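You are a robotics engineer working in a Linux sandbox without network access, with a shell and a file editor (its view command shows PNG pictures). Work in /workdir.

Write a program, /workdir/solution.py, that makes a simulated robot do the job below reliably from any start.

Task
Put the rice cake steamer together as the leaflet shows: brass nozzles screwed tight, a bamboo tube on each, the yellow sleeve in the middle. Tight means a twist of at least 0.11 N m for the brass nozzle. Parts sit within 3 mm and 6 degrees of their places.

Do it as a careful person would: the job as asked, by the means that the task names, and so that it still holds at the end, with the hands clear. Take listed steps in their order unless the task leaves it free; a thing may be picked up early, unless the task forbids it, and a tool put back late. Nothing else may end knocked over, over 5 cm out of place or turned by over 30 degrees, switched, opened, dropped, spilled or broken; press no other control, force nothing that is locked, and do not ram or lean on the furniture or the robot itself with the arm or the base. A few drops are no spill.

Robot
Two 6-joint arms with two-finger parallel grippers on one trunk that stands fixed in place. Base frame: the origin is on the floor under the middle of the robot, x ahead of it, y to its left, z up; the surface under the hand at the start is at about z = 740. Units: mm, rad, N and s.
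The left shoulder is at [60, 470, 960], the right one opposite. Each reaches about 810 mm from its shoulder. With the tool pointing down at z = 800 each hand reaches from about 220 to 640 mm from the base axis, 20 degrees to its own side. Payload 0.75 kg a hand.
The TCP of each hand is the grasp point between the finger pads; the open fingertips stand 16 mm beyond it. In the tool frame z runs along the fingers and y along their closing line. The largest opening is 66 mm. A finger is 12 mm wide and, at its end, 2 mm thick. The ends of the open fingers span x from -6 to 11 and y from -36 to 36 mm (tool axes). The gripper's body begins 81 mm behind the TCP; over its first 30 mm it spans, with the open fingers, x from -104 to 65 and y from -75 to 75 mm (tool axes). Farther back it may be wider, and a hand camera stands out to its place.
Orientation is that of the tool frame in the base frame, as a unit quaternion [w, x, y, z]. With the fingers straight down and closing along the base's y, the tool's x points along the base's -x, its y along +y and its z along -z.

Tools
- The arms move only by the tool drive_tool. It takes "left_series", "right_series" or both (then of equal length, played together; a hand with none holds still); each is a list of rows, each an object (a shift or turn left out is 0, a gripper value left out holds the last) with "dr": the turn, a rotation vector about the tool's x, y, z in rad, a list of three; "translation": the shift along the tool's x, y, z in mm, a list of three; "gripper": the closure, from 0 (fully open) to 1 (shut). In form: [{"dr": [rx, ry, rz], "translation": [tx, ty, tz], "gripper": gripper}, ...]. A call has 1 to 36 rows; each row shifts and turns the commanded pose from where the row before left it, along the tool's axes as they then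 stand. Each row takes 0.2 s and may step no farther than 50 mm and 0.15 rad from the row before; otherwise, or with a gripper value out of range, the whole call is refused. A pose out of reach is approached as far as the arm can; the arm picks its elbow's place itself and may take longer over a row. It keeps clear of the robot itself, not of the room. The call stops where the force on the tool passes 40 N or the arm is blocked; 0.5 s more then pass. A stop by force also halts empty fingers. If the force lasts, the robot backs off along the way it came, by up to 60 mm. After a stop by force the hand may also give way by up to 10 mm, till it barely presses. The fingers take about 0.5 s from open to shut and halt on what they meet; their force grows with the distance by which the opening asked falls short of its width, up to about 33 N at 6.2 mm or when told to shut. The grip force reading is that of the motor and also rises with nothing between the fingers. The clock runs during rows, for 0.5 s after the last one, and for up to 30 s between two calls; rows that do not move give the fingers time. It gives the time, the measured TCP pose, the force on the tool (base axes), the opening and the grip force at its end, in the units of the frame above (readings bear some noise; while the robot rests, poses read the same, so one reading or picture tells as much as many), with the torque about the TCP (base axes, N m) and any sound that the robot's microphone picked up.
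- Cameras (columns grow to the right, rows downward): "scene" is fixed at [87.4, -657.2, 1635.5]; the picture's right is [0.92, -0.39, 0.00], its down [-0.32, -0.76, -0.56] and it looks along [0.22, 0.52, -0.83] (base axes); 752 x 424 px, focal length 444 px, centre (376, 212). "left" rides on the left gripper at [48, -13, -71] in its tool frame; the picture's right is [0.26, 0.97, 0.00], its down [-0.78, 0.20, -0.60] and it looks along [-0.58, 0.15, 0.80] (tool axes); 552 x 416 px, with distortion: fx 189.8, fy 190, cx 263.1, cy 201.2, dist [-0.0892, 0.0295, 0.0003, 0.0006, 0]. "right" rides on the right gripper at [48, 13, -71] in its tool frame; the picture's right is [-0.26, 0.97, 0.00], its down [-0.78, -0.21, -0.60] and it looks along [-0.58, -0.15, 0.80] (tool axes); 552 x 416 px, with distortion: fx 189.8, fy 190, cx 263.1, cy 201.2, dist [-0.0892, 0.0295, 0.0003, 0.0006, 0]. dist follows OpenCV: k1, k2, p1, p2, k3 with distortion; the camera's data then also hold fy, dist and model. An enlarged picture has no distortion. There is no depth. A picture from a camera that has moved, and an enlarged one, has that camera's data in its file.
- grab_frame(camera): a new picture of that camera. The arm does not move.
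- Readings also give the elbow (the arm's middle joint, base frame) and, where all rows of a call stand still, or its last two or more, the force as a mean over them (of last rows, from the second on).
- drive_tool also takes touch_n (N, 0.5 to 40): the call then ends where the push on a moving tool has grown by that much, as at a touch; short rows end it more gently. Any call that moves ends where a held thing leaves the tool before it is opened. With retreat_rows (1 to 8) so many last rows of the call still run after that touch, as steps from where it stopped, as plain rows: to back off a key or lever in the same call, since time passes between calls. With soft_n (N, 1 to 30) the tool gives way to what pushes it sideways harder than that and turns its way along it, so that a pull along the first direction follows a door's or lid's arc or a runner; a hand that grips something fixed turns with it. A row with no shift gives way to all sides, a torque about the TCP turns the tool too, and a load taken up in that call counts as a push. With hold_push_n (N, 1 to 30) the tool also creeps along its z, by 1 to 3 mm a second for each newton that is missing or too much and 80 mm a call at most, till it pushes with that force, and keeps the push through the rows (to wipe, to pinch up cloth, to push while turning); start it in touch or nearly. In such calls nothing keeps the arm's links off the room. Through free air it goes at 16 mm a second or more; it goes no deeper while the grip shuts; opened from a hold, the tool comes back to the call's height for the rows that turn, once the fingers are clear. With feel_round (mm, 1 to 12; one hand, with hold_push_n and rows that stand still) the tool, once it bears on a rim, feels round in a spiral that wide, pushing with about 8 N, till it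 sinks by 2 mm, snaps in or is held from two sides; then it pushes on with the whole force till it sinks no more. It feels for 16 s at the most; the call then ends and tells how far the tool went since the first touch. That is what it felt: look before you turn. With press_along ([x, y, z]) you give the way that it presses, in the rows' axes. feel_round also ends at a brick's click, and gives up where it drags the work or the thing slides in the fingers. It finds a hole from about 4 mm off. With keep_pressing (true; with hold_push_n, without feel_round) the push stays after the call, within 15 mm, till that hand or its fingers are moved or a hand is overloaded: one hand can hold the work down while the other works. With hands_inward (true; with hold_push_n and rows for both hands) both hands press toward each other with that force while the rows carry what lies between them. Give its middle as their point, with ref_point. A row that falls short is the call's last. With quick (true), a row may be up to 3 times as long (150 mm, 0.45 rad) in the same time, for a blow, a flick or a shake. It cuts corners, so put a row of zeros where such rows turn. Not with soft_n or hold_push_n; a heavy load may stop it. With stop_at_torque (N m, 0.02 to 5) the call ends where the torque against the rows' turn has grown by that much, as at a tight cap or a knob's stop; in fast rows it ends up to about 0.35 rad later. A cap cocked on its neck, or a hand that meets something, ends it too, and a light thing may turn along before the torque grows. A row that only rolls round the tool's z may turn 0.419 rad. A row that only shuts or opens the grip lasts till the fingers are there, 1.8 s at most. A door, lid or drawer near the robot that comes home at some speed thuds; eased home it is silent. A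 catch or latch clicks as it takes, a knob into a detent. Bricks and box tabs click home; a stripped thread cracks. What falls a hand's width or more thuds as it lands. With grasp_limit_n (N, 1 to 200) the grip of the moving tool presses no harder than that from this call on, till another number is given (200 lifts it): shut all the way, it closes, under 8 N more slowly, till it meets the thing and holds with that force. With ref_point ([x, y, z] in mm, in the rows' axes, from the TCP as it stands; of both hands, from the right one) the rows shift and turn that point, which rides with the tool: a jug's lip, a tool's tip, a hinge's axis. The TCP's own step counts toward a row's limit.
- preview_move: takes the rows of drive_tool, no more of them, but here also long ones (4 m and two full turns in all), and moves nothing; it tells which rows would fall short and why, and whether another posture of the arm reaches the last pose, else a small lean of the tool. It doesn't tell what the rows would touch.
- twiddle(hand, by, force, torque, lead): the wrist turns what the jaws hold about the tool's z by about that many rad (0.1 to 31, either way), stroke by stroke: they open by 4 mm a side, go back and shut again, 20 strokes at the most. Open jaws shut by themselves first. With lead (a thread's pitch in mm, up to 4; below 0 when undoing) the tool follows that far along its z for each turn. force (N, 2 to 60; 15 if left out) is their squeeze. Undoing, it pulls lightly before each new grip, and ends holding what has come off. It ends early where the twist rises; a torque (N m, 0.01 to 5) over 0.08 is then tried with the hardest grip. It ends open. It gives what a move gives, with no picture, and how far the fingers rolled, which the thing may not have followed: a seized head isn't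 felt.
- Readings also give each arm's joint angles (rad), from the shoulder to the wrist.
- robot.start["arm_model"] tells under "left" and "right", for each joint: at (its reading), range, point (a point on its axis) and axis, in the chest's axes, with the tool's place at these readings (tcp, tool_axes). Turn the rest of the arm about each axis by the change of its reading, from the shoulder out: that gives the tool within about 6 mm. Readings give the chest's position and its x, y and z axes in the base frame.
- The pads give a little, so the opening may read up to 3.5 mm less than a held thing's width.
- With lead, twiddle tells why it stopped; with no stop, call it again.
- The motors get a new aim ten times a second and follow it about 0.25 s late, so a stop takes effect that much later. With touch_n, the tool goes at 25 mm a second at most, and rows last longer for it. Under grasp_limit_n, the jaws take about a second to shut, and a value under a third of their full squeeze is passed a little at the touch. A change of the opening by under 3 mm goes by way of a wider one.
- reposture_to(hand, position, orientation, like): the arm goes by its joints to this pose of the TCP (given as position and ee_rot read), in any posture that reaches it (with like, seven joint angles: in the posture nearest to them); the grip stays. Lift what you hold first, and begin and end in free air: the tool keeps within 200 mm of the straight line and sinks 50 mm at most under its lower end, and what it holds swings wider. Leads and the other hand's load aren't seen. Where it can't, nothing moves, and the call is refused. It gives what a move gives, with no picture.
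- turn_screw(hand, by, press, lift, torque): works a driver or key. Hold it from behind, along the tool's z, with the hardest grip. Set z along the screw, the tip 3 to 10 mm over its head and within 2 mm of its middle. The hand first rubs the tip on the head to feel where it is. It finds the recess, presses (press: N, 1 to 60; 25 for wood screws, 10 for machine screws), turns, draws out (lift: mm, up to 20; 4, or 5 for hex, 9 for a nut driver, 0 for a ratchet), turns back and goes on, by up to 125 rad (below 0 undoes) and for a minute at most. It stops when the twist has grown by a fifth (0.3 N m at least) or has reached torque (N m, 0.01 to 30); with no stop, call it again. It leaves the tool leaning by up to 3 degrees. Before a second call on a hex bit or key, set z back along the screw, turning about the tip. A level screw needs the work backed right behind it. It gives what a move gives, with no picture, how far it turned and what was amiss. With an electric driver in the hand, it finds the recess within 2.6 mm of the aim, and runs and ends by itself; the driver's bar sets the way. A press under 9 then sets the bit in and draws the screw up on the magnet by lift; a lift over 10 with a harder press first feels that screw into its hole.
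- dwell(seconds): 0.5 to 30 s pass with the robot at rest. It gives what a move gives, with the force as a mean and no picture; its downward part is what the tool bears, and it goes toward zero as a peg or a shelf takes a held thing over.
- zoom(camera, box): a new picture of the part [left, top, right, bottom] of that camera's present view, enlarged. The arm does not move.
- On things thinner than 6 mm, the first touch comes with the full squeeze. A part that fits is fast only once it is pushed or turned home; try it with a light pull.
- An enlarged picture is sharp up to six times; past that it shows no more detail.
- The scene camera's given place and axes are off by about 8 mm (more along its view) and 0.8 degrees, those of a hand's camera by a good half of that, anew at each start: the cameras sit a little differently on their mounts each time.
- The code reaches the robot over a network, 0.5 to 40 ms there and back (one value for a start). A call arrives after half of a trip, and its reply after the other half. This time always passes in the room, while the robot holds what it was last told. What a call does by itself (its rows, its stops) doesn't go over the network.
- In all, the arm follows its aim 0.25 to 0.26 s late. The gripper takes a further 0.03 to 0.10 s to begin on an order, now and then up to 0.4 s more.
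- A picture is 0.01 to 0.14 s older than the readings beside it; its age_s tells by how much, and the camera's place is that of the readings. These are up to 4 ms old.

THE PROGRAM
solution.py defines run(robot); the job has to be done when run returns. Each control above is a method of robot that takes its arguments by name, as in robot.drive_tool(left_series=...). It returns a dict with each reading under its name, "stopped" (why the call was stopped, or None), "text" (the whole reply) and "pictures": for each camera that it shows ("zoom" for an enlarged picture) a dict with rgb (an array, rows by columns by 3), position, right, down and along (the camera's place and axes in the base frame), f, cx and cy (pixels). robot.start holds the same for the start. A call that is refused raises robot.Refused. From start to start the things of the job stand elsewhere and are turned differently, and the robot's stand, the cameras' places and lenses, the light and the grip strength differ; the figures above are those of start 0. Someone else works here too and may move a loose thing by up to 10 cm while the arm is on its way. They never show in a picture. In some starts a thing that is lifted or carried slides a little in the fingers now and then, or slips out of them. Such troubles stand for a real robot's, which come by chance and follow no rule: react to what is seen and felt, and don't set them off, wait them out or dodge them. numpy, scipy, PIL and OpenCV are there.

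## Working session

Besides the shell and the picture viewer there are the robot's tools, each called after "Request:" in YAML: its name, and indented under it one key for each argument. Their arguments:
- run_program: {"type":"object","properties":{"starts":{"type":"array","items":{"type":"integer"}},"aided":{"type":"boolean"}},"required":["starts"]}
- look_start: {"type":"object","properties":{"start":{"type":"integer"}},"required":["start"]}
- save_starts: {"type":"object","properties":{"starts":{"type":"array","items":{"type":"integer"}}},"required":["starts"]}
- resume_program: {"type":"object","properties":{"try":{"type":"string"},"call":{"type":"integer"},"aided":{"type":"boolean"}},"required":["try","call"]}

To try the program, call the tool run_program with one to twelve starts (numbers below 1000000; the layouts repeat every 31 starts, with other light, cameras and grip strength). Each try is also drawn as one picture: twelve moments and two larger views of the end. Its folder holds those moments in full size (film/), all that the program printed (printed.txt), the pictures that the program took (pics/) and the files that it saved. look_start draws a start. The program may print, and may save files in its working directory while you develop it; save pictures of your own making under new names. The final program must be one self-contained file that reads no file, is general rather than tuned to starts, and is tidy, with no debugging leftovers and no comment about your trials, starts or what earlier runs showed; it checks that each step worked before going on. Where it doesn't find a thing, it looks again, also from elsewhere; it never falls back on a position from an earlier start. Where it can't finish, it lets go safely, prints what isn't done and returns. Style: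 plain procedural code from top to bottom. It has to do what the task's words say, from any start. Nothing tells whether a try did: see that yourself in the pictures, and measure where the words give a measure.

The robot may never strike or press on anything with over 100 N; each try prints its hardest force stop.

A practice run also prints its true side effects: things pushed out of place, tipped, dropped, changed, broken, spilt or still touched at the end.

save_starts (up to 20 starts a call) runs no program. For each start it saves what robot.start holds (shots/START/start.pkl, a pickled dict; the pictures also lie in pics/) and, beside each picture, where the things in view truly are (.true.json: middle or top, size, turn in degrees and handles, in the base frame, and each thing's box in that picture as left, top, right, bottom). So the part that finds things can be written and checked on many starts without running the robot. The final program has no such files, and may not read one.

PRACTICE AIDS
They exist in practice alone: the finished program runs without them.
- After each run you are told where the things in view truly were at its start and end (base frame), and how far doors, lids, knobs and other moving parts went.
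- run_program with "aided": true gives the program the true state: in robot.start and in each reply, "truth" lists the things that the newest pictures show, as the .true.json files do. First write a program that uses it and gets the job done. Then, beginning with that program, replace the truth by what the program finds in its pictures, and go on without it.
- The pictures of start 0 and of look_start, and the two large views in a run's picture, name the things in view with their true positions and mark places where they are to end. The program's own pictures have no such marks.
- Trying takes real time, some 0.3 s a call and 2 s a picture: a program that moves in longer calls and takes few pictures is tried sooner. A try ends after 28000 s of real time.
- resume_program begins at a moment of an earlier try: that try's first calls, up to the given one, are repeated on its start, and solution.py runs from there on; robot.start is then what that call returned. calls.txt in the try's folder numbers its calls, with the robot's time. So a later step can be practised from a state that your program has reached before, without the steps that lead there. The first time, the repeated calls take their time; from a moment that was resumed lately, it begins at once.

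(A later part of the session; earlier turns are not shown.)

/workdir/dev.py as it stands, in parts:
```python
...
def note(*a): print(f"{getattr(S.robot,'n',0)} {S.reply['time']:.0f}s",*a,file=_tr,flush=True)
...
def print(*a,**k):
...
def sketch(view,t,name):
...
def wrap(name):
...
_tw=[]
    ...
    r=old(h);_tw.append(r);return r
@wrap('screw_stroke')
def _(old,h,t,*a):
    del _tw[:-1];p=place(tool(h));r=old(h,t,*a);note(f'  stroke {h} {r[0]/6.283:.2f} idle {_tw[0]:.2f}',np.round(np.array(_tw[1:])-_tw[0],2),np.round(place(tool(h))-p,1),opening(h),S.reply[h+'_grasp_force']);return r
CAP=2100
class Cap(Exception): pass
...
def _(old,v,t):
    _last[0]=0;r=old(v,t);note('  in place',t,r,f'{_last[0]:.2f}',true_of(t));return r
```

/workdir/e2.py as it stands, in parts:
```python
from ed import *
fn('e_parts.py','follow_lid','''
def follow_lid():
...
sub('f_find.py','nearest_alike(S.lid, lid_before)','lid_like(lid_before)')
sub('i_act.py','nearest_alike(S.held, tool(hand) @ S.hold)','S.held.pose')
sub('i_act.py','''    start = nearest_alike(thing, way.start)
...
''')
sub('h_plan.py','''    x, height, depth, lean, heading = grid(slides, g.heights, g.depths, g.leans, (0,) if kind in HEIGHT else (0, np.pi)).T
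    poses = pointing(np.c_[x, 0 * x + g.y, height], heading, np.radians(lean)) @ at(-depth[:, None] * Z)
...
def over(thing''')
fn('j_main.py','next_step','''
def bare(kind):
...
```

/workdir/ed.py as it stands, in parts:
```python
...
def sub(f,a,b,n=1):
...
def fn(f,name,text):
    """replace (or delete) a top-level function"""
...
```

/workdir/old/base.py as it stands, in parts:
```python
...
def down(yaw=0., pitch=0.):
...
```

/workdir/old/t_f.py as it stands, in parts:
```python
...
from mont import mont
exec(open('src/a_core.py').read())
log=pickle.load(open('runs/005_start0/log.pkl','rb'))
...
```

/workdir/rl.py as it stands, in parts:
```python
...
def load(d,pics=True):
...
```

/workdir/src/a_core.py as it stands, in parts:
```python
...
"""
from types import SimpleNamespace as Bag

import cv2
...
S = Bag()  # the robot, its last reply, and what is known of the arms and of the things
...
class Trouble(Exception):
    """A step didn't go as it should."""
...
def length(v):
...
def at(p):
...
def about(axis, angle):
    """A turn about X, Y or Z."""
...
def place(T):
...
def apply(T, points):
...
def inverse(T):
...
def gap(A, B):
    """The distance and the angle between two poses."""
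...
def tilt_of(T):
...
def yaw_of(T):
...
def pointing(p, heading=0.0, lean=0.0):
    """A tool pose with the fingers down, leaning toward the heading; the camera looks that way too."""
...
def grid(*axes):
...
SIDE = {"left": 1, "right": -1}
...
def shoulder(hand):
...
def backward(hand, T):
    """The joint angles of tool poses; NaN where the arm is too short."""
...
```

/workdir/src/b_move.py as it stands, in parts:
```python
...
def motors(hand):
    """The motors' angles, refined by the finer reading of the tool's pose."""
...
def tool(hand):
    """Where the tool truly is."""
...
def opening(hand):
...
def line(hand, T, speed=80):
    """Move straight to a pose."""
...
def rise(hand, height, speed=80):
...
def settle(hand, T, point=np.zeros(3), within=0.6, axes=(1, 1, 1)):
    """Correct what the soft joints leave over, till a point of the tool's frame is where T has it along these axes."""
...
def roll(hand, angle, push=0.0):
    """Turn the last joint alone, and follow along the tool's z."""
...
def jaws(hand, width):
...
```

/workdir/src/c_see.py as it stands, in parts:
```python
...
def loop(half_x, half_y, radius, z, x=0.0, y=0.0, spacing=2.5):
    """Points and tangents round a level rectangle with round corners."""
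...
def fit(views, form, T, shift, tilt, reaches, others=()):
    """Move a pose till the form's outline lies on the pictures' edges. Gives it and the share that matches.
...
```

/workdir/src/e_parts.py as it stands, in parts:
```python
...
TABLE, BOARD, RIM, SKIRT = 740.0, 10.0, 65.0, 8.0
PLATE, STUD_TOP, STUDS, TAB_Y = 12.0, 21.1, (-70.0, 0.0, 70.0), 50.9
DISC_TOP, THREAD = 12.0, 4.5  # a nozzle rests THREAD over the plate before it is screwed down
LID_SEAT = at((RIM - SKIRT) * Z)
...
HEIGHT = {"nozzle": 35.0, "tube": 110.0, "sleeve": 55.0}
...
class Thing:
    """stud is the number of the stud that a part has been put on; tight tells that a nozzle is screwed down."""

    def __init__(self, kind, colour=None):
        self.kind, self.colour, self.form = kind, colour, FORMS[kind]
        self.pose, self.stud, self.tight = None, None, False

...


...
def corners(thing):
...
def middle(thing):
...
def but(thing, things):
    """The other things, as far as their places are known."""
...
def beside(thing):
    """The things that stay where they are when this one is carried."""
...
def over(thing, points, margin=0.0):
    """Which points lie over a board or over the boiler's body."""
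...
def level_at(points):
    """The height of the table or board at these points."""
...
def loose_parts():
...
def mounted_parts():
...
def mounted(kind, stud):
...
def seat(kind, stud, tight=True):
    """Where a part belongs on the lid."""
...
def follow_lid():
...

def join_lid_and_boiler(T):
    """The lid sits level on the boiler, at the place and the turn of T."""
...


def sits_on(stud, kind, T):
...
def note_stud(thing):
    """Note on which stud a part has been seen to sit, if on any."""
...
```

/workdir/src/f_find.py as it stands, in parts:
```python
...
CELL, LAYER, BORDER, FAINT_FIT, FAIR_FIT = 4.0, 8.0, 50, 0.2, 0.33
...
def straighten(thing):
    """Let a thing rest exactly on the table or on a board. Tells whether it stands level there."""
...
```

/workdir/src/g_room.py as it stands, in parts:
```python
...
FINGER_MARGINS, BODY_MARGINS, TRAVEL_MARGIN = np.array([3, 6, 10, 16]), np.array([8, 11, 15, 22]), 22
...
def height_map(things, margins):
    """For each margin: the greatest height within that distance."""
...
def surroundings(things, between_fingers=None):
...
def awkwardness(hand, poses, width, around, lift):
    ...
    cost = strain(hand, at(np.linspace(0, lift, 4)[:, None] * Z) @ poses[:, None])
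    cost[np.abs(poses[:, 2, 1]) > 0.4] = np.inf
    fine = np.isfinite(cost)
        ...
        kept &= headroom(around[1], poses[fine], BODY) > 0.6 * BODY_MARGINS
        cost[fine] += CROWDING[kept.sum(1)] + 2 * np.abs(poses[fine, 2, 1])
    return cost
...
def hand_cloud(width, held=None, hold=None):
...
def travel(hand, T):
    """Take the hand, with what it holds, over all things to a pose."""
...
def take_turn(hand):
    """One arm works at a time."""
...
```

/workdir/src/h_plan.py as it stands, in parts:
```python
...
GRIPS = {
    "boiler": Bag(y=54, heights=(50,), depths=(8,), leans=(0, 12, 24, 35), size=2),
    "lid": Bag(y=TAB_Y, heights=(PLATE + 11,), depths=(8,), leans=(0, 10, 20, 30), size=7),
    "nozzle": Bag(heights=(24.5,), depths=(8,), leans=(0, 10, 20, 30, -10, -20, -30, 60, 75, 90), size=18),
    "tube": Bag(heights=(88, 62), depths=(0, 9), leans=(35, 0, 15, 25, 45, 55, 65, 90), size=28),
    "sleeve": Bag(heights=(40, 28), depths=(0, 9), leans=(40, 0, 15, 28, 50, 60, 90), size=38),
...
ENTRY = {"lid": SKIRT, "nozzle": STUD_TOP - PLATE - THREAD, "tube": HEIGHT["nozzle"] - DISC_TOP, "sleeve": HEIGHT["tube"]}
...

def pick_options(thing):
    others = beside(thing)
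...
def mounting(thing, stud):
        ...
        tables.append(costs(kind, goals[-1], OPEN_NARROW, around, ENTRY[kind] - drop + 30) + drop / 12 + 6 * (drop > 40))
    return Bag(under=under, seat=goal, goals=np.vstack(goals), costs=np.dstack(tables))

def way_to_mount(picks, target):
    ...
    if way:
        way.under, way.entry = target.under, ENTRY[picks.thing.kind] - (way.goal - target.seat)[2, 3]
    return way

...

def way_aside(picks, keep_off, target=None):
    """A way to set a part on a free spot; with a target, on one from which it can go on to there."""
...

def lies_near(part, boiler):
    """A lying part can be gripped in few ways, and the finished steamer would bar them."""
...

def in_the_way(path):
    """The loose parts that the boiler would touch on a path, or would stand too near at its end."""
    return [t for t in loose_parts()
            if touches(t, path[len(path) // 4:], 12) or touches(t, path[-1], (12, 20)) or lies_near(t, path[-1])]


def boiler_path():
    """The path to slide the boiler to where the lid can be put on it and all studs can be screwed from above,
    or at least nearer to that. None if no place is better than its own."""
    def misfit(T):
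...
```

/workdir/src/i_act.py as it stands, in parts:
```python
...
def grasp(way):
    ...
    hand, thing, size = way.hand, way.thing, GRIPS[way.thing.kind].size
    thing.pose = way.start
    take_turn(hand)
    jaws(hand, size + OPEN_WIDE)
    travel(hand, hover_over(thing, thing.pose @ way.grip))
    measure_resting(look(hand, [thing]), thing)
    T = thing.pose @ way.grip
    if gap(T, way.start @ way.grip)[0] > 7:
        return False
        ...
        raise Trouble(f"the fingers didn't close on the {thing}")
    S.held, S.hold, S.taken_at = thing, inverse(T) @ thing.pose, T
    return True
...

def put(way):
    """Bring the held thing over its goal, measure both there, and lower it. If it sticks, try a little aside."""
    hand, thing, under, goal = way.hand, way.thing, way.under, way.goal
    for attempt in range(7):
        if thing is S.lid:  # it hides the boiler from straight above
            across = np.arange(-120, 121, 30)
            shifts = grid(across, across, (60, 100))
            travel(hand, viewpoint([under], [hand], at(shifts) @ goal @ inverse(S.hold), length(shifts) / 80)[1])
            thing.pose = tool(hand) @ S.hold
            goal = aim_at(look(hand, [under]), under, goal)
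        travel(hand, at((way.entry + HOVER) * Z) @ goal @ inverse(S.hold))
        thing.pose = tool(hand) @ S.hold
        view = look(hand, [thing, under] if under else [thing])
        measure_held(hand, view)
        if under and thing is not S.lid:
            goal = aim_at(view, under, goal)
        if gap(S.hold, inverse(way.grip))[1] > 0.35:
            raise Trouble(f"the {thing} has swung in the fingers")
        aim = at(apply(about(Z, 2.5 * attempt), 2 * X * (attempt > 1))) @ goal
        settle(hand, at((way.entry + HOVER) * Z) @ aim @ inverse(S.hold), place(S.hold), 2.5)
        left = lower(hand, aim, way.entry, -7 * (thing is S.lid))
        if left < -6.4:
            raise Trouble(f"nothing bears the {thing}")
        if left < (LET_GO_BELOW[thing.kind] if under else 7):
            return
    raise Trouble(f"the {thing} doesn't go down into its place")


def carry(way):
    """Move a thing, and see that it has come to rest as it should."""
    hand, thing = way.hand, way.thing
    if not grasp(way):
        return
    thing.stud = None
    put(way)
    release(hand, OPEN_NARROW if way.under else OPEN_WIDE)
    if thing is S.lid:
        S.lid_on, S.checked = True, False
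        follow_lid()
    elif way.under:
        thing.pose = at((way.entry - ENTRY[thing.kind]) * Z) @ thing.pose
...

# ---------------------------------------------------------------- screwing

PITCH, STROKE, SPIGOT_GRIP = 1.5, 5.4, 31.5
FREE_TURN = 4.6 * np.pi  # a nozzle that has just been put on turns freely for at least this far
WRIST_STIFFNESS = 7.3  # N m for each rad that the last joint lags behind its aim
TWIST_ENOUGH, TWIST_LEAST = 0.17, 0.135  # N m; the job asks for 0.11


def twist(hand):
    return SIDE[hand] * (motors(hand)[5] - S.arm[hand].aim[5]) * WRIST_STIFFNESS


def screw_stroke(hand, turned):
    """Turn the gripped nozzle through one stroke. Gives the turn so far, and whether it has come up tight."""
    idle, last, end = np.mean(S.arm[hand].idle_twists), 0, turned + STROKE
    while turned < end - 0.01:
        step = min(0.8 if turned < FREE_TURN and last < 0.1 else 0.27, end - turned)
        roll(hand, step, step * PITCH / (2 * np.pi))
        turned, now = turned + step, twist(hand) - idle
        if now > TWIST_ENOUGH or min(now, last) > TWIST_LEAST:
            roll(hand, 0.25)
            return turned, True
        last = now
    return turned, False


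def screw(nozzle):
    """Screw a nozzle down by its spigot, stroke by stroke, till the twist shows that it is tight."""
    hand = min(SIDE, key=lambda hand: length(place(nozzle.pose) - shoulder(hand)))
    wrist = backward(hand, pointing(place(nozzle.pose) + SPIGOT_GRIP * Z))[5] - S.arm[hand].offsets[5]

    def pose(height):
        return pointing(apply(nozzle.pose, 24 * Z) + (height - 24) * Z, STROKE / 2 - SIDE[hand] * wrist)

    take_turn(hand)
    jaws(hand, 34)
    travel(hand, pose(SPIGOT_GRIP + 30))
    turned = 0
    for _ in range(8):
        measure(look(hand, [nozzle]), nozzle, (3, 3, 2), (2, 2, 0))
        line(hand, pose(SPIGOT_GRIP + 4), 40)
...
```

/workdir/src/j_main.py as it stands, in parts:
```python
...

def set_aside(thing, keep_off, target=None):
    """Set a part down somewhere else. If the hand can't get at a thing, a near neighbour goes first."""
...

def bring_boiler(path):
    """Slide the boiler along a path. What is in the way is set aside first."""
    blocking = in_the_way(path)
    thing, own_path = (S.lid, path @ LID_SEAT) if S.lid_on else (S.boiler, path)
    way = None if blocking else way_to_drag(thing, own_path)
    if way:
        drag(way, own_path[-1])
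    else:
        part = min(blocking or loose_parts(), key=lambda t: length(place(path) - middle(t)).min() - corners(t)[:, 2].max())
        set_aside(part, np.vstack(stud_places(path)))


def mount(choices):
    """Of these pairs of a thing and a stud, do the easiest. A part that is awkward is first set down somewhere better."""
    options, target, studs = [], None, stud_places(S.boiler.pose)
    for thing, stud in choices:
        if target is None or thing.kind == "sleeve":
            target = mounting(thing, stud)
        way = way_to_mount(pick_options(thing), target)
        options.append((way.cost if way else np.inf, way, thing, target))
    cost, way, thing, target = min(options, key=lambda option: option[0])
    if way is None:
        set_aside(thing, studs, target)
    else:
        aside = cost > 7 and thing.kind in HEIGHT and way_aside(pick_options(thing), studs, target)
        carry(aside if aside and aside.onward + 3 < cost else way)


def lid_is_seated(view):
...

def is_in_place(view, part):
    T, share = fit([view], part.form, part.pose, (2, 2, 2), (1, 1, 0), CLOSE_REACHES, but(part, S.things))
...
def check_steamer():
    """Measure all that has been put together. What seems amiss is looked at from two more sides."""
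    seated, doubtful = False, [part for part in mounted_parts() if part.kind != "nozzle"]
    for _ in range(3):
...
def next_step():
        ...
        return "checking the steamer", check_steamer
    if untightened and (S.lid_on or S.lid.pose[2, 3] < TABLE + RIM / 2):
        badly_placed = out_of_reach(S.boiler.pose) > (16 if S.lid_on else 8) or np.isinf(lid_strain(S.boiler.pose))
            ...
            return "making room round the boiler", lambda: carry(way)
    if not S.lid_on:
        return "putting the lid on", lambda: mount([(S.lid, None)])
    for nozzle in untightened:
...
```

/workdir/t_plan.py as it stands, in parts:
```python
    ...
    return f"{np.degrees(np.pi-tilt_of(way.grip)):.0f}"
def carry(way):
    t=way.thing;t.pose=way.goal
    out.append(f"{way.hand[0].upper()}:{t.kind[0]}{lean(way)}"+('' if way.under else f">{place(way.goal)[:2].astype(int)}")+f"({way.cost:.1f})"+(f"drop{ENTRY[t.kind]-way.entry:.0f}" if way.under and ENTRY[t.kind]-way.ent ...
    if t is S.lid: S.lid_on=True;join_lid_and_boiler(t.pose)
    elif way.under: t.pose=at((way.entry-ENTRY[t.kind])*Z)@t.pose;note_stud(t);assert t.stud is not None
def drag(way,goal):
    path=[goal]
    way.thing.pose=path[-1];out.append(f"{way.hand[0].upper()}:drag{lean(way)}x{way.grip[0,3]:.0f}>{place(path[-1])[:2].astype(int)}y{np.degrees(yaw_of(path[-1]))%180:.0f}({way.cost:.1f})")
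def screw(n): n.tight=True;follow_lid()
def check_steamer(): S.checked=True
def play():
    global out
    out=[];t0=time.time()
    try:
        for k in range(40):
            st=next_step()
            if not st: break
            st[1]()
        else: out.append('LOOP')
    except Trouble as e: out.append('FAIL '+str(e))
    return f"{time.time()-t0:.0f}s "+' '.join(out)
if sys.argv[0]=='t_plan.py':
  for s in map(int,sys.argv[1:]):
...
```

```bash
cd /workdir && cp -r src old/src_0230 && python - <<'E'
from ed import *
sub('a_core.py','from types import SimpleNamespace as Bag\n','from functools import lru_cache\nfrom types import SimpleNamespace as Bag\n')
sub('e_parts.py','''    """stud is the number of the stud that a part has been put on; tight tells that a nozzle is screwed down."""
''','''    """stud is the number of the stud that a part has been put on; turned and tight tell how far a nozzle is screwed."""
''')
sub('e_parts.py','self.pose, self.stud, self.tight = None, None, False','self.pose, self.stud, self.turned, self.tight = None, None, 0.0, False')
sub('g_room.py','np.abs(poses[:, 2, 1]) > 0.4','np.abs(poses[:, 2, 1]) > 0.6')
sub('g_room.py','2 * np.abs(poses[fine, 2, 1])','3 * np.abs(poses[fine, 2, 1])')
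fn('h_plan.py','pick_options','''
def hanging_poses(lid):
    """A banked lid swings toward level about its upper tab as the fingers shut.

    Gives the poses that it may then have, and their costs for each grip."""
    bank = np.arcsin(lid.pose[2, 1])
    swings, tab = np.arange(0, min(abs(bank), 0.45) + 0.01, 0.2), np.array([0, np.sign(bank) * TAB_Y, PLATE + 11])
    on_upper_tab = grips("lid")[0][:, 1, 3, None] * bank > 0
    poses = lid.pose @ at(tab) @ about(X, -np.sign(bank) * swings) @ at(-tab)
    return poses, np.where(on_upper_tab | (swings == 0), 8 * swings, np.inf)


def pick_options(thing):
    others = beside(thing)
    around = surroundings(others)
    starts, extra = hanging_poses(thing) if thing is S.lid else (alike(thing.kind, thing.pose, True), 0)
    table = costs(thing.kind, starts, OPEN_WIDE, around, 100) + grips(thing.kind)[1][:, None] + extra
    return Bag(thing=thing, around=around, heights=height_map(others, [TRAVEL_MARGIN]), starts=starts, costs=table)


@lru_cache(64)
def lone_picks(kind, numbers):
    """The tool poses that could pick a part if it stood alone; numbers holds its pose."""
    starts = alike(kind, np.reshape(numbers, (4, 4)), True)
    g, k = np.nonzero(np.isfinite(costs(kind, starts, OPEN_WIDE, surroundings([]), 100)).any(0))
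    return starts[k] @ grips(kind)[0][g]


def barred(kind, pose, boiler):
    """Whether the steamer, once built on this boiler, would leave the hands no way to a part."""
    if length((apply(pose, HEIGHT[kind] / 2 * Z) - place(boiler))[:2]) > 300:
        return False
    picks, cloud = lone_picks(kind, tuple(pose.flat)), hand_cloud(GRIPS[kind].size + OPEN_WIDE)[::2]
    for k in range(min(len(picks), 12)):
        points = np.abs(apply(inverse(boiler) @ picks[k::12], cloud))
        hits = (points < (145, 70, 100)).all(-1) | (points < (100, 32, 120 if kind == "nozzle" else 205)).all(-1)
        if not hits.any(1).all():
            return False
    return len(picks) > 0
''')
sub('h_plan.py','return Bag(under=under, seat=goal,','return Bag(stud=stud, under=under, seat=goal,')
sub('h_plan.py','''        way.under, way.entry = target.under, ENTRY[picks.thing.kind] - (way.goal - target.seat)[2, 3]
''','''        way.stud, way.under = target.stud, target.under
        way.entry = ENTRY[picks.thing.kind] - (way.goal - target.seat)[2, 3]
''')
fn('h_plan.py','way_aside','''
def way_aside(picks, path, keep_off=(), target=None):
    """A way to set a part on a free spot, away from the boiler's path and from the things keep_off.

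    With a target, the spot is one from which the part can go on to there."""
    thing, kind, best = picks.thing, picks.thing.kind, None
    spots, spot_costs = free_spots(thing, picks.heights, np.vstack([*stud_places(path), *map(corners, keep_off)]))
    if target:
        spot_costs = spot_costs + length(spots - place(target.seat)) / 200
    least = picks.costs.min() + (target.costs.min() if target else 0)
    wanted, tried = np.isfinite(picks.costs.min(2)), np.full((1, 3), np.inf)
    for k in np.argsort(spot_costs):
        if np.isinf(least) or len(tried) > 60 or (best and best.cost < spot_costs[k] + least + 2.5):
            break
        if length(tried - spots[k]).min() < 35:
            continue
        tried = np.vstack([tried, spots[k]])
        goals, extra = set_down_poses(picks, spots[k])
        way = best_way(picks, goals, costs(kind, goals, OPEN_WIDE, picks.around, 100, wanted) + extra)
        if way:
            rest = way.goal if tilt_of(way.goal) > 1 else goals[0]
            way.under, way.entry, way.onward = None, 0, 0
            if target:
                again = costs(kind, alike(kind, rest, True), OPEN_WIDE, picks.around, 100, np.isfinite(target.costs.min(2)))
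                way.onward = (again.min(2) + target.costs.min(2) + grips(kind)[1]).min()
            elif barred(kind, rest, path[-1]):
                continue
            way.cost += spot_costs[k] + way.onward
            best = way if way.cost < (best.cost if best else np.inf) else best
    return best
''')
fn('h_plan.py','lies_near','')
fn('h_plan.py','in_the_way','''
def in_the_way(path):
    """The loose parts that the boiler would touch on a path, or would stand too near at its end."""
    return [t for t in loose_parts() if touches(t, path[len(path) // 4:], 12) or touches(t, path[-1], (12, 20))]


def barred_parts(boiler):
    return [t for t in loose_parts() if barred(t.kind, t.pose, boiler)]
''')
fn('h_plan.py','boiler_path','''
def boiler_path(stuck):
    """The path to slide the boiler to where the lid can be put on it, all studs can be screwed from above,
    and the stuck parts are free; or at least nearer to that. None if no place is better than its own."""
    def misfit(T):
        return 10 * (out_of_reach(T) > 0) + np.clip(out_of_reach(T) + 15, 0, None) / 15

    rim, start = loop(115, 55, 8, 0, spacing=6)[::3, :3], S.boiler.pose
    x, y, yaw = grid(np.arange(280, 620, 8), np.arange(-260, 300, 8), np.radians(np.arange(0, 180, 10))).T
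    turns = (yaw - yaw_of(start) + np.pi / 2) % np.pi - np.pi / 2
    poses = at(np.c_[x, y, 0 * x + start[2, 3]]) @ about(Z, yaw_of(start) + turns)
    gain = misfit(start) + 25 * np.isinf(lid_strain(start)) + 8 * len(stuck) - misfit(poses)
    cost = length(place(poses) - place(start)) / 150 + 0.3 * np.abs(turns) + np.abs(yaw - np.pi / 2) - gain
    cost += np.clip(stud_reach(poses).max((-1, -2)) - LEANING_REACH, 0, None) / 30 + np.where(gain > 0.7, 0, np.inf)
    best, best_cost = None, np.inf
    for k in np.argsort(cost):
        if cost[k] >= best_cost:
            break
        footprint = apply(poses[k], rim)
        if any(over(board, footprint, 10).any() for board in S.boards) or not on_table(footprint[::4], -12).all():
            continue
        total = cost[k] + lid_strain(poses[k]) / 2
        path = slide_path(start, poses[k]) if total < best_cost else None
        if path is None or any(over(board, apply(path[len(path) // 4:], rim), 5).any() for board in S.boards):
            continue
        blocking = in_the_way(path)
        total += 1.5 * len(blocking)
        if total < best_cost:
            total += min((way.cost for way in drag_grips(S.boiler, path)), default=np.inf) / 2
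        if total < best_cost and not set(blocking) & set(stuck):
            hemmed = set(barred_parts(poses[k])) - set(blocking)
            still_stuck = 8 * len(hemmed & set(stuck))
            total += 1.5 * len(hemmed) + still_stuck
            if total < best_cost and gain[k] - still_stuck > 0.7:
                best, best_cost = path, total
    return best
''')
# acting
sub('i_act.py','''    thing.pose = way.start
    take_turn(hand)
    jaws(hand, size + OPEN_WIDE)
    travel(hand, hover_over(thing, thing.pose @ way.grip))
    measure_resting(look(hand, [thing]), thing)
    T = thing.pose @ way.grip
''','''    grip = inverse(thing.pose) @ way.start @ way.grip
    take_turn(hand)
    jaws(hand, size + OPEN_WIDE)
    travel(hand, hover_over(thing, thing.pose @ grip))
    measure_resting(look(hand, [thing]), thing)
    T = thing.pose @ grip
''')
sub('i_act.py','S.held, S.hold, S.taken_at = thing, inverse(T) @ thing.pose, T','S.held, S.hold, S.taken_at = thing, inverse(way.grip), T')
fn('i_act.py','aim_at','''
def aim_at(view, under, relative):
    """Measure what a thing is to go on, and give the goal that lies so from it. The rest of the steamer moves along."""
    before = under.pose
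    measure_resting(view, under)
    goal = under.pose @ relative
    if under.stud is not None:
        join_lid_and_boiler(at(place(under.pose - before) * (1, 1, 0)) @ S.lid.pose)
    return goal
''')
fn('i_act.py','put','''
def put(way):
    """Bring the held thing over its goal, measure both there, and lower it. If it sticks, try a little aside."""
    hand, thing, under, goal = way.hand, way.thing, way.under, way.goal
    relative, limit = (inverse(under.pose) @ goal, LET_GO_BELOW[thing.kind]) if under else (None, 7)

    def above(T):
        return at((way.entry + HOVER) * Z) @ T @ inverse(S.hold)

    def go(T):
        travel(hand, T)
        thing.pose = tool(hand) @ S.hold

    in_sight = under and showing(hand, opening(hand), above(goal)[None], [under])[0] > 0.35
    if under and not in_sight:
        across = np.arange(-120, 121, 30)
        shifts = grid(across, across, (40, 80))
        go(viewpoint([under], [hand], at(shifts) @ above(goal), length(shifts) / 80)[1])
        goal = aim_at(look(hand, [under]), under, relative)
    for attempt in range(7):
        go(above(goal))
        view = look(hand, [thing, under] if in_sight else [thing])
        measure_held(hand, view)
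        goal = aim_at(view, under, relative) if in_sight else goal
        if gap(S.hold, inverse(way.grip))[1] > 0.35:
            raise Trouble(f"the {thing} has swung in the fingers")
        aim = at(apply(about(Z, 2.5 * attempt), 2 * X * (attempt > 1))) @ goal
        settle(hand, above(aim), place(S.hold), 2.5)
        left = lower(hand, aim, way.entry, -7 * (thing is S.lid))
        if left < -6.4:
            raise Trouble(f"nothing bears the {thing}")
        if left > limit:
            thing.pose = tool(hand) @ S.hold
            measure_held(hand, look(hand, [thing]))
            left = (thing.pose - goal)[2, 3]
        needs_new_grip = thing is S.lid and gap(S.hold, inverse(way.grip))[0] > 4 and left < SKIRT + 4
        if left < limit or needs_new_grip:
            return
    raise Trouble(f"the {thing} doesn't go down into its place")


def is_in_place(view, part):
    """The part is sought on its seat, and also above it."""
    fits = [fit([view], part.form, at(z * Z) @ part.pose, (2, 2, 2), (1.5, 1.5, 0), CLOSE_REACHES, but(part, S.things))
            for z in (0, 6, 14, 28)]
    seated = max([share for T, share in fits if sits_on(part.stud, part.kind, T)], default=0)
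    return bool(seated > max(FAIR_FIT, max(share for _, share in fits) - 0.03))
''')
fn('j_main.py','is_in_place','')
fn('i_act.py','carry','''
def carry(way):
    """Move a thing, and see that it has come to rest as it should."""
    hand, thing = way.hand, way.thing
    if not grasp(way):
        return
    thing.stud, thing.turned, thing.tight = None, 0.0, False
    put(way)
    release(hand, OPEN_NARROW if way.under else OPEN_WIDE)
    if thing is S.lid:
        S.lid_on, S.checked = True, False
        follow_lid()
    elif way.under:
        thing.stud = way.stud
        follow_lid()
        S.checked = is_in_place(look(hand, [thing]), thing) and bool(loose_parts())
    else:
        if tilt_of(thing.pose) < 1:
            thing.pose = at([*apply(thing.pose, 10 * Z)[:2], level_at(place(thing.pose))])
        measure_resting(look(hand, [thing]), thing)
        straighten(thing)
''')
s=open('src/i_act.py').read()
i=s.index('# ---------------------------------------------------------------- screwing')
s=s[:i]+'''# ---------------------------------------------------------------- screwing

PITCH, STROKE = 1.5, 5.4
SPIGOT, DISC = Bag(height=31.5, size=18), Bag(height=20, size=40)  # where a nozzle is gripped for turning
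FREE_TURN, WHOLE_TURN = 5.2 * np.pi, 6.2 * np.pi  # a nozzle turns freely at least so far, and is down after so far
WRIST_STIFFNESS = 7.3  # N m for each rad that the last joint lags behind its aim
TWIST_SNUG, TWIST_TIGHT, TWIST_MOST = 0.1, 0.16, 0.26  # N m; the job asks for 0.11


def twist(hand):
    return SIDE[hand] * (motors(hand)[5] - S.arm[hand].aim[5]) * WRIST_STIFFNESS


def turn_nozzle(hand, nozzle, angle):
    """Gives the twist that the nozzle then takes."""
    roll(hand, angle, angle * PITCH / (2 * np.pi))
    nozzle.turned += angle
    return twist(hand) - np.mean(S.arm[hand].idle_twists)


def run_down(hand, nozzle):
    """One quick stroke by the spigot, where the pads slip before they can do harm. Tells whether the nozzle is snug."""
    end, twists = nozzle.turned + STROKE, [0]
    while nozzle.turned < end - 0.01:
        step = 0.8 if nozzle.turned < FREE_TURN and twists[-1] < TWIST_SNUG else 0.27
        twists.append(turn_nozzle(hand, nozzle, min(step, end - nozzle.turned)))
        if (min(twists[-2:]) > TWIST_SNUG or twists[-1] > 1.4 * TWIST_SNUG or nozzle.turned > WHOLE_TURN
                or opening(hand) < SPIGOT.size - 2.5):
            return True
    return False


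def tighten(hand, nozzle):
    """One slow stroke by the disc, where the pads have more leverage. Tells whether the nozzle is tight."""
    end, twists = nozzle.turned + STROKE - 0.12, []
    while nozzle.turned < end:
        twists.append(turn_nozzle(hand, nozzle, 0.12 if len(twists) > 2 and max(twists[-3:]) < 0.08 else 0.04))
        if twists[-1] > TWIST_MOST or sum(twists[-6:]) / 6 > TWIST_TIGHT:
            return True
    return False


def screw(nozzle):
    """Screw a nozzle down, stroke by stroke, till the twist shows that it is tight."""
    hand = min(SIDE, key=lambda hand: length(place(nozzle.pose) - shoulder(hand)))
    wrist = backward(hand, pointing(place(nozzle.pose) + SPIGOT.height * Z))[5] - S.arm[hand].offsets[5]

    def pose(height):
        return pointing(apply(nozzle.pose, 16 * Z) + (height - 16) * Z, STROKE / 2 - SIDE[hand] * wrist)

    def remeasure():
        measure(look(hand, [nozzle]), nozzle, (3, 3, 2), (2, 2, 0))

    take_turn(hand)
    jaws(hand, SPIGOT.size + OPEN_NARROW)
    travel(hand, pose(SPIGOT.height + 30))
    remeasure()
    snug = False
    for _ in range(9):
        grip = DISC if snug or nozzle.turned > WHOLE_TURN else SPIGOT
        if grip is DISC:
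            jaws(hand, DISC.size + OPEN_NARROW)
        line(hand, pose(grip.height + 4), 40)
        settle(hand, pose(grip.height), within=0.5)
        roll(hand, 0.1)
        S.arm[hand].idle_twists.append(twist(hand))
        jaws(hand, 0)
        if abs(opening(hand) - grip.size + 1) > 3.5:
            raise Trouble("the fingers didn't close on the nozzle")
        if grip is SPIGOT:
            roll(hand, 0, 2.0)
            snug, tight = run_down(hand, nozzle), False
        else:
            tight = tighten(hand, nozzle)
        jaws(hand, grip.size + OPEN_NARROW)
        rise(hand, SPIGOT.height + 9 - grip.height, 40)
        roll(hand, SIDE[hand] * motors(hand)[5] - STROKE / 2)
        remeasure()
        offset = place(nozzle.pose) - place(seat("nozzle", nozzle.stud))
        if tight and offset[2] < (0.9 if nozzle.turned > FREE_TURN else 0.6) * THREAD:
            nozzle.tight = True
            join_lid_and_boiler(at(offset) @ S.lid.pose)
            return
    raise Trouble("a nozzle doesn't come up tight")
'''
open('src/i_act.py','w').write(s)
# the job
fn('j_main.py','set_aside','''
def set_aside(thing, path, target=None):
    """Set a part down somewhere else. If the hand can't get at a thing, a near neighbour goes first."""
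    def distance(part):
        return length(corners(thing)[:, :2] - middle(part)[:2]).min()

    way = way_aside(pick_options(thing), path, (), target) if thing.kind in HEIGHT else None
    for neighbour in sorted(but(thing, loose_parts()), key=distance):
        if not way and distance(neighbour) < 115:
            way = way_aside(pick_options(neighbour), path, [thing])
    if not way:
        raise Trouble(f"no hand gets at the {thing}")
    carry(way)
''')
fn('j_main.py','bring_boiler','''
def bring_boiler(path):
    """Slide the boiler along a path. What is in the way is set aside first."""
    blocking = in_the_way(path)
    thing, own_path = (S.lid, path @ LID_SEAT) if S.lid_on else (S.boiler, path)
    way = None if blocking else way_to_drag(thing, own_path)
    if way:
        drag(way, own_path[-1])
    else:
        parts = blocking or loose_parts()
        set_aside(min(parts, key=lambda t: length(place(path) - middle(t)).min() - corners(t)[:, 2].max()), path)


def step_for_room():
    """The next step that brings the boiler within reach, or frees a part that the steamer would bar; or None."""
    unscrewed = not all(t.tight for t in S.things if t.kind == "nozzle")
    badly_placed = unscrewed and (out_of_reach(S.boiler.pose) > (16 if S.lid_on else 8) or np.isinf(lid_strain(S.boiler.pose)))
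    hemmed = barred_parts(S.boiler.pose)
    stuck = [part for part in hemmed if np.isinf(pick_options(part).costs).all()]
    path = boiler_path(stuck) if badly_placed or stuck else None
    ahead = S.boiler.pose[None] if path is None else path
    for part in barred_parts(ahead[-1]):
        way = way_aside(pick_options(part), ahead)
        if way:
            return "making room round the boiler", lambda: carry(way)
    return None if path is None else ("drawing the boiler within reach", lambda: bring_boiler(path))
''')
fn('j_main.py','mount','''
def mount(choices):
    """Of these pairs of a thing and a stud, do the easiest. A part that is awkward is first set down somewhere better."""
    options, target, here = [], None, S.boiler.pose[None]
    for thing, stud in choices:
        if target is None or thing.kind == "sleeve":
            target = mounting(thing, stud)
        way = way_to_mount(pick_options(thing), target)
        options.append((way.cost if way else np.inf, way, thing, target))
    cost, way, thing, target = min(options, key=lambda option: option[0])
    if way is None:
        set_aside(thing, here, target)
    else:
        aside = cost > 7 and thing.kind in HEIGHT and way_aside(pick_options(thing), here, (), target)
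        carry(aside if aside and aside.onward + 3 < cost else way)
''')
sub('j_main.py','''[part for part in mounted_parts() if part.kind != "nozzle"]''','''[t for t in mounted_parts() if t.kind != "nozzle" or not mounted("tube", t.stud)]''')
s=open('src/j_main.py').read()
i=s.index('    if untightened and (S.lid_on or');j=s.index('    if not S.lid_on:\n        return "putting the lid on"')
s=s[:i]+'''    movable = len(bare("tube")) == len(STUDS) if S.lid_on else not lid_lies_on_boiler()
    step = step_for_room() if movable else None
    if step:
        return step
'''+s[j:]
open('src/j_main.py','w').write(s)
sub('e_parts.py','def join_lid_and_boiler(','''def lid_lies_on_boiler():
    return bool(over(S.boiler, place(S.lid.pose)))


def join_lid_and_boiler(''')
sub('j_main.py','''    movable = len(bare("tube")) == len(STUDS) if S.lid_on else not lid_lies_on_boiler()
''','''    movable = not any(t.kind == "tube" for t in mounted_parts()) if S.lid_on else not lid_lies_on_boiler()
''')
E
python - <<'E'
s=open('/workdir/dev.py').read()
i=s.index("@wrap('screw_stroke')");j=s.index("CAP=2100")
s=s[:i]+'''for _n in ('run_down','tighten'):
    @wrap(_n)
    def _(old,h,t,_n=_n):
        del _tw[:-1];p=place(tool(h));r=old(h,t);i=np.mean(S.arm[h].idle_twists)
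        note(f'  stroke {_n} {h} {t.turned/6.283:.2f} {r} idle {_tw[0]:.2f}/{i:.2f}',np.round(100*(np.array(_tw[1:])-i)).astype(int),np.round(place(tool(h))-p,1),opening(h),S.reply[h+'_grasp_force']);return r
'''+s[j:]
s=s.replace("_last[0]=0;r=old(v,t);note('  in place'","_last[0]=0;r=old(v,t);sketch(v,t,'placed'+t.kind);note('  in place'")
open('/workdir/dev.py','w').write(s)
s=open('/workdir/t_plan.py').read()
s=s.replace("elif way.under: t.pose=at((way.entry-ENTRY[t.kind])*Z)@t.pose;note_stud(t);assert t.stud is not None","elif way.under: t.stud=way.stud;follow_lid()")
s=s.replace("    out=[];t0=time.time()\n","    out=[];t0=time.time();lone_picks.cache_clear()\n")
open('/workdir/t_plan.py','w').write(s)
E
sh build.sh; cat > t_x.py <<'E'
exec(open('t_plan.py').read())
exec(open('t_ck.py').read().split('\n',1)[1])
for r,n in (('025_start13',241),('025_start14',198),('025_start14',234)):
    try:
        ck(r,n)
        if n==241: S.lid.pose=pickle.load(open('lid13.pkl','rb'))
        print(r,n,play(),flush=True)
    except Exception as e:
        import traceback;traceback.print_exc()
E
OMP_NUM_THREADS=1 python t_x.py; time sh par2.sh t_plan.py
```

```text
025_start13 241 16s L:l30(5.2) R:n0(0.2) L:n10(0.8) L:n0(0.3) R:t35(0.2) R:t35(0.2) R:t45(1.5) R:s40(0.6) R:s50(1.7) R:s50(5.6)
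025_start14 198 11s L:t45>[585   0](2.3) L:l0(0.2) L:n0(0.3) L:n0(0.4) L:n0(0.7) L:t35(0.2) R:t45(1.5) R:t45(1.4) R:s40(0.6) L:s40(1.6) R:s40>[330 -30](8.1) L:s15(4.7)drop25
025_start14 234 11s L:t35>[585 300](1.8) L:n0(0.3) L:n0(0.4) L:n0(0.7) L:t35(0.1) L:t35(0.3) R:t35(0.4) R:s40(0.6) L:s40(1.6) R:s40>[ 390 -120](8.9) L:s28(6.3)drop25
0 14s R:t35>[ 345 -285](0.6) R:drag0x0>[352 -92]y40(0.0) L:l0(1.3) R:n10(0.7) L:n20(1.5) L:n20(1.5) R:t35(0.2) R:t35(0.2) R:t35(0.2) R:s40(0.6) R:s50(1.6) R:s50(3.9)
1 16s L:drag12x-2>[376  20]y80(0.6) L:l0(0.3) L:n10(0.9) L:n0(0.3) L:n20(2.2) R:t35(0.1) R:t35(0.3) R:t90>[ 450 -300](13.6) R:t35(0.2) R:s40(0.6) R:s50(1.6) R:s40>[525 -15](4.8) L:s40(2.5)
2 14s L:drag12x-2>[384  20]y90(0.6) L:l0(0.4) L:n20(1.1) L:n0(0.4) L:n0(0.3) R:t35(0.3) R:t35(0.2) R:t35(0.3) R:s40(0.5) R:s50(1.7) R:s60(3.4)
3 14s L:drag0x-0>[424  36]y90(0.0) L:l0(0.3) R:n10(0.6) L:n0(0.4) L:n30(1.7) L:t35(0.5) R:t35(0.2) R:t35(0.2) R:s40(0.7) R:s50(1.7) R:s60(6.8)
4 16s R:s40>[ 570 -270](2.7) R:t35>[ 465 -225](1.2) L:drag24x38>[424 -36]y100(2.4) L:l10(1.0) L:n30(3.1) L:n20(1.4) L:n0(1.1) R:t35(0.2) R:t35(0.2) R:t35(0.1) R:s40(0.6) R:s40(1.1) R:s50(1.6)
5 30s L:t35>[420 255](1.8) R:n20>[ 465 -195](3.4) L:drag24x-38>[400  28]y100(3.3) L:l0(0.4) R:n0(0.2) L:n0(0.5) L:n0(0.8) L:t35(0.1) L:t35(0.1) R:t35(0.2) R:s40(0.6) R:s50(1.7) R:s50(2.5)
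6 11s L:drag0x0>[384  36]y90(0.0) L:l0(0.4) L:n10(0.8) L:n0(0.3) L:n10(1.3) L:t35(0.1) R:t35(0.2) R:t35(0.2) R:s40(0.7) R:s40(4.3) R:s40>[555 -30](4.9) L:s40(2.6)
7 17s L:drag0x-35>[448 156]y90(2.0) L:l0(0.2) L:n0(0.3) L:n0(0.3) L:n0(0.3) L:t35(0.3) L:t35(0.4) R:t35(0.5) R:s40(0.8) L:s50(1.5) L:s15(4.0)
8 23s R:t35>[ 390 -240](2.1) R:drag24x3>[392 -20]y120(1.2) L:l10(1.0) L:n30(1.9) L:n10(0.9) L:n20(1.4) R:t35(0.3) R:t35(0.4) R:t45(1.9) R:s40(0.6) R:s40(1.2) R:s50(2.1)
9 45s R:s28>[ 540 -195](3.7) R:s60>[ 390 -225](10.0) L:n0>[390 315](2.4) R:drag35x40>[384  20]y90(3.7) L:l0(0.3) L:n10(1.4) L:n0(0.3) L:n0(0.3) R:t35(0.3) R:t35(0.2) R:t35(0.2) R:s40(0.5) R:s50(1.6) R:s50(5.2)drop40
10 9s L:l20(1.5) R:n0(0.5) R:n20(1.3) L:n0(0.9) R:t35(0.3) R:t35(0.3) R:t35(0.3) R:s40(0.5) R:s60(2.1) R:s50(2.4)
11 11s R:t35>[ 585 -225](2.1) R:drag12x-2>[368 -44]y80(0.6) L:l0(0.3) L:n30(1.8) L:n10(0.8) L:n0(0.3) R:t35(0.1) R:t35(0.2) R:t35(0.2) R:s40(0.6) R:s50(2.1) R:s50(2.8)
12 19s R:n0>[ 360 -225](1.0) R:drag12x2>[400 -28]y90(1.1) L:l0(0.9) R:n0(0.2) L:n10(1.1) L:n10(1.4) L:t35(0.1) R:t35(0.1) R:t35(0.1) R:s40(1.3) R:s50(1.6) R:s50(1.7)
13 14s L:t45>[570   0](2.8) R:n10>[ 450 -375](3.9) R:drag0x0>[400 -28]y80(0.5) L:l0(0.3) R:n0(0.2) L:n10(0.8) L:n0(0.3) R:t35(0.2) R:t35(0.2) R:t45(1.4) R:s40(0.6) R:s50(1.7) R:s50(6.1)
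14 27s L:n0>[330 315](1.8) L:drag0x-0>[400  84]y50(0.0) L:l0(0.2) L:n0(0.3) L:n0(0.4) L:n10(0.6) L:t35(0.5) R:t35(0.4) L:t35(0.7) R:s40(0.5) L:s40(6.6) R:s40>[ 375 -150](7.7) L:s60(5.4)
15 10s R:n0>[ 510 -195](0.9) R:drag12x-2>[376 -28]y90(1.7) L:l0(0.3) R:n0(0.1) L:n10(0.8) L:n0(0.3) R:t35(0.1) R:t35(0.2) R:t35(0.2) R:s40(0.5) R:s50(1.5) R:s50(3.3)
real	2m38.744s
user	4m45.182s
sys	0m5.216s
```

```bash
cd /workdir && ls && wc -l src/*.py dev.py
```

```text
a.txt
b.txt
build.sh
col.pkl
dev.py
dims.py
e1.py
e2.py
ed.py
exp.py
jba.py
lid13.pkl
m.png
m0.png
m1.png
mont.py
off.py
old
par.sh
par2.sh
pics
rl.py
runs
shots
solution.py
src
start0
sv0.pkl
sv1.pkl
sv11.pkl
sv14.pkl
sv15.pkl
sv2.pkl
sv4.pkl
sv5.pkl
sv6.pkl
sv7.pkl
sv8.pkl
sv9.pkl
t_black.py
t_cal.py
t_calls.py
t_ck.py
t_col.py
t_d.py
t_dim2.py
t_dim3.py
t_find.py
t_foot.py
t_j.py
t_lay.py
t_lg.py
t_lidchk.py
t_lidhist.py
t_lv.py
t_n.py
t_plan.py
t_probe.py
t_resurvey.py
t_tab.py
t_views.py
t_x.py
tr.sh
w0.pkl
w1.pkl
w11.pkl
w14.pkl
w15.pkl
w2.pkl
w4.pkl
w5.pkl
w6.pkl
w7.pkl
w8.pkl
w9.pkl
x_probe.py
x_twist.py
xlib.py
   137 src/a_core.py
   125 src/b_move.py
   210 src/c_see.py
   196 src/d_calib.py
   139 src/e_parts.py
   322 src/f_find.py
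   123 src/g_room.py
   309 src/h_plan.py
   302 src/i_act.py
   239 src/j_main.py
   107 dev.py
  2209 total
```

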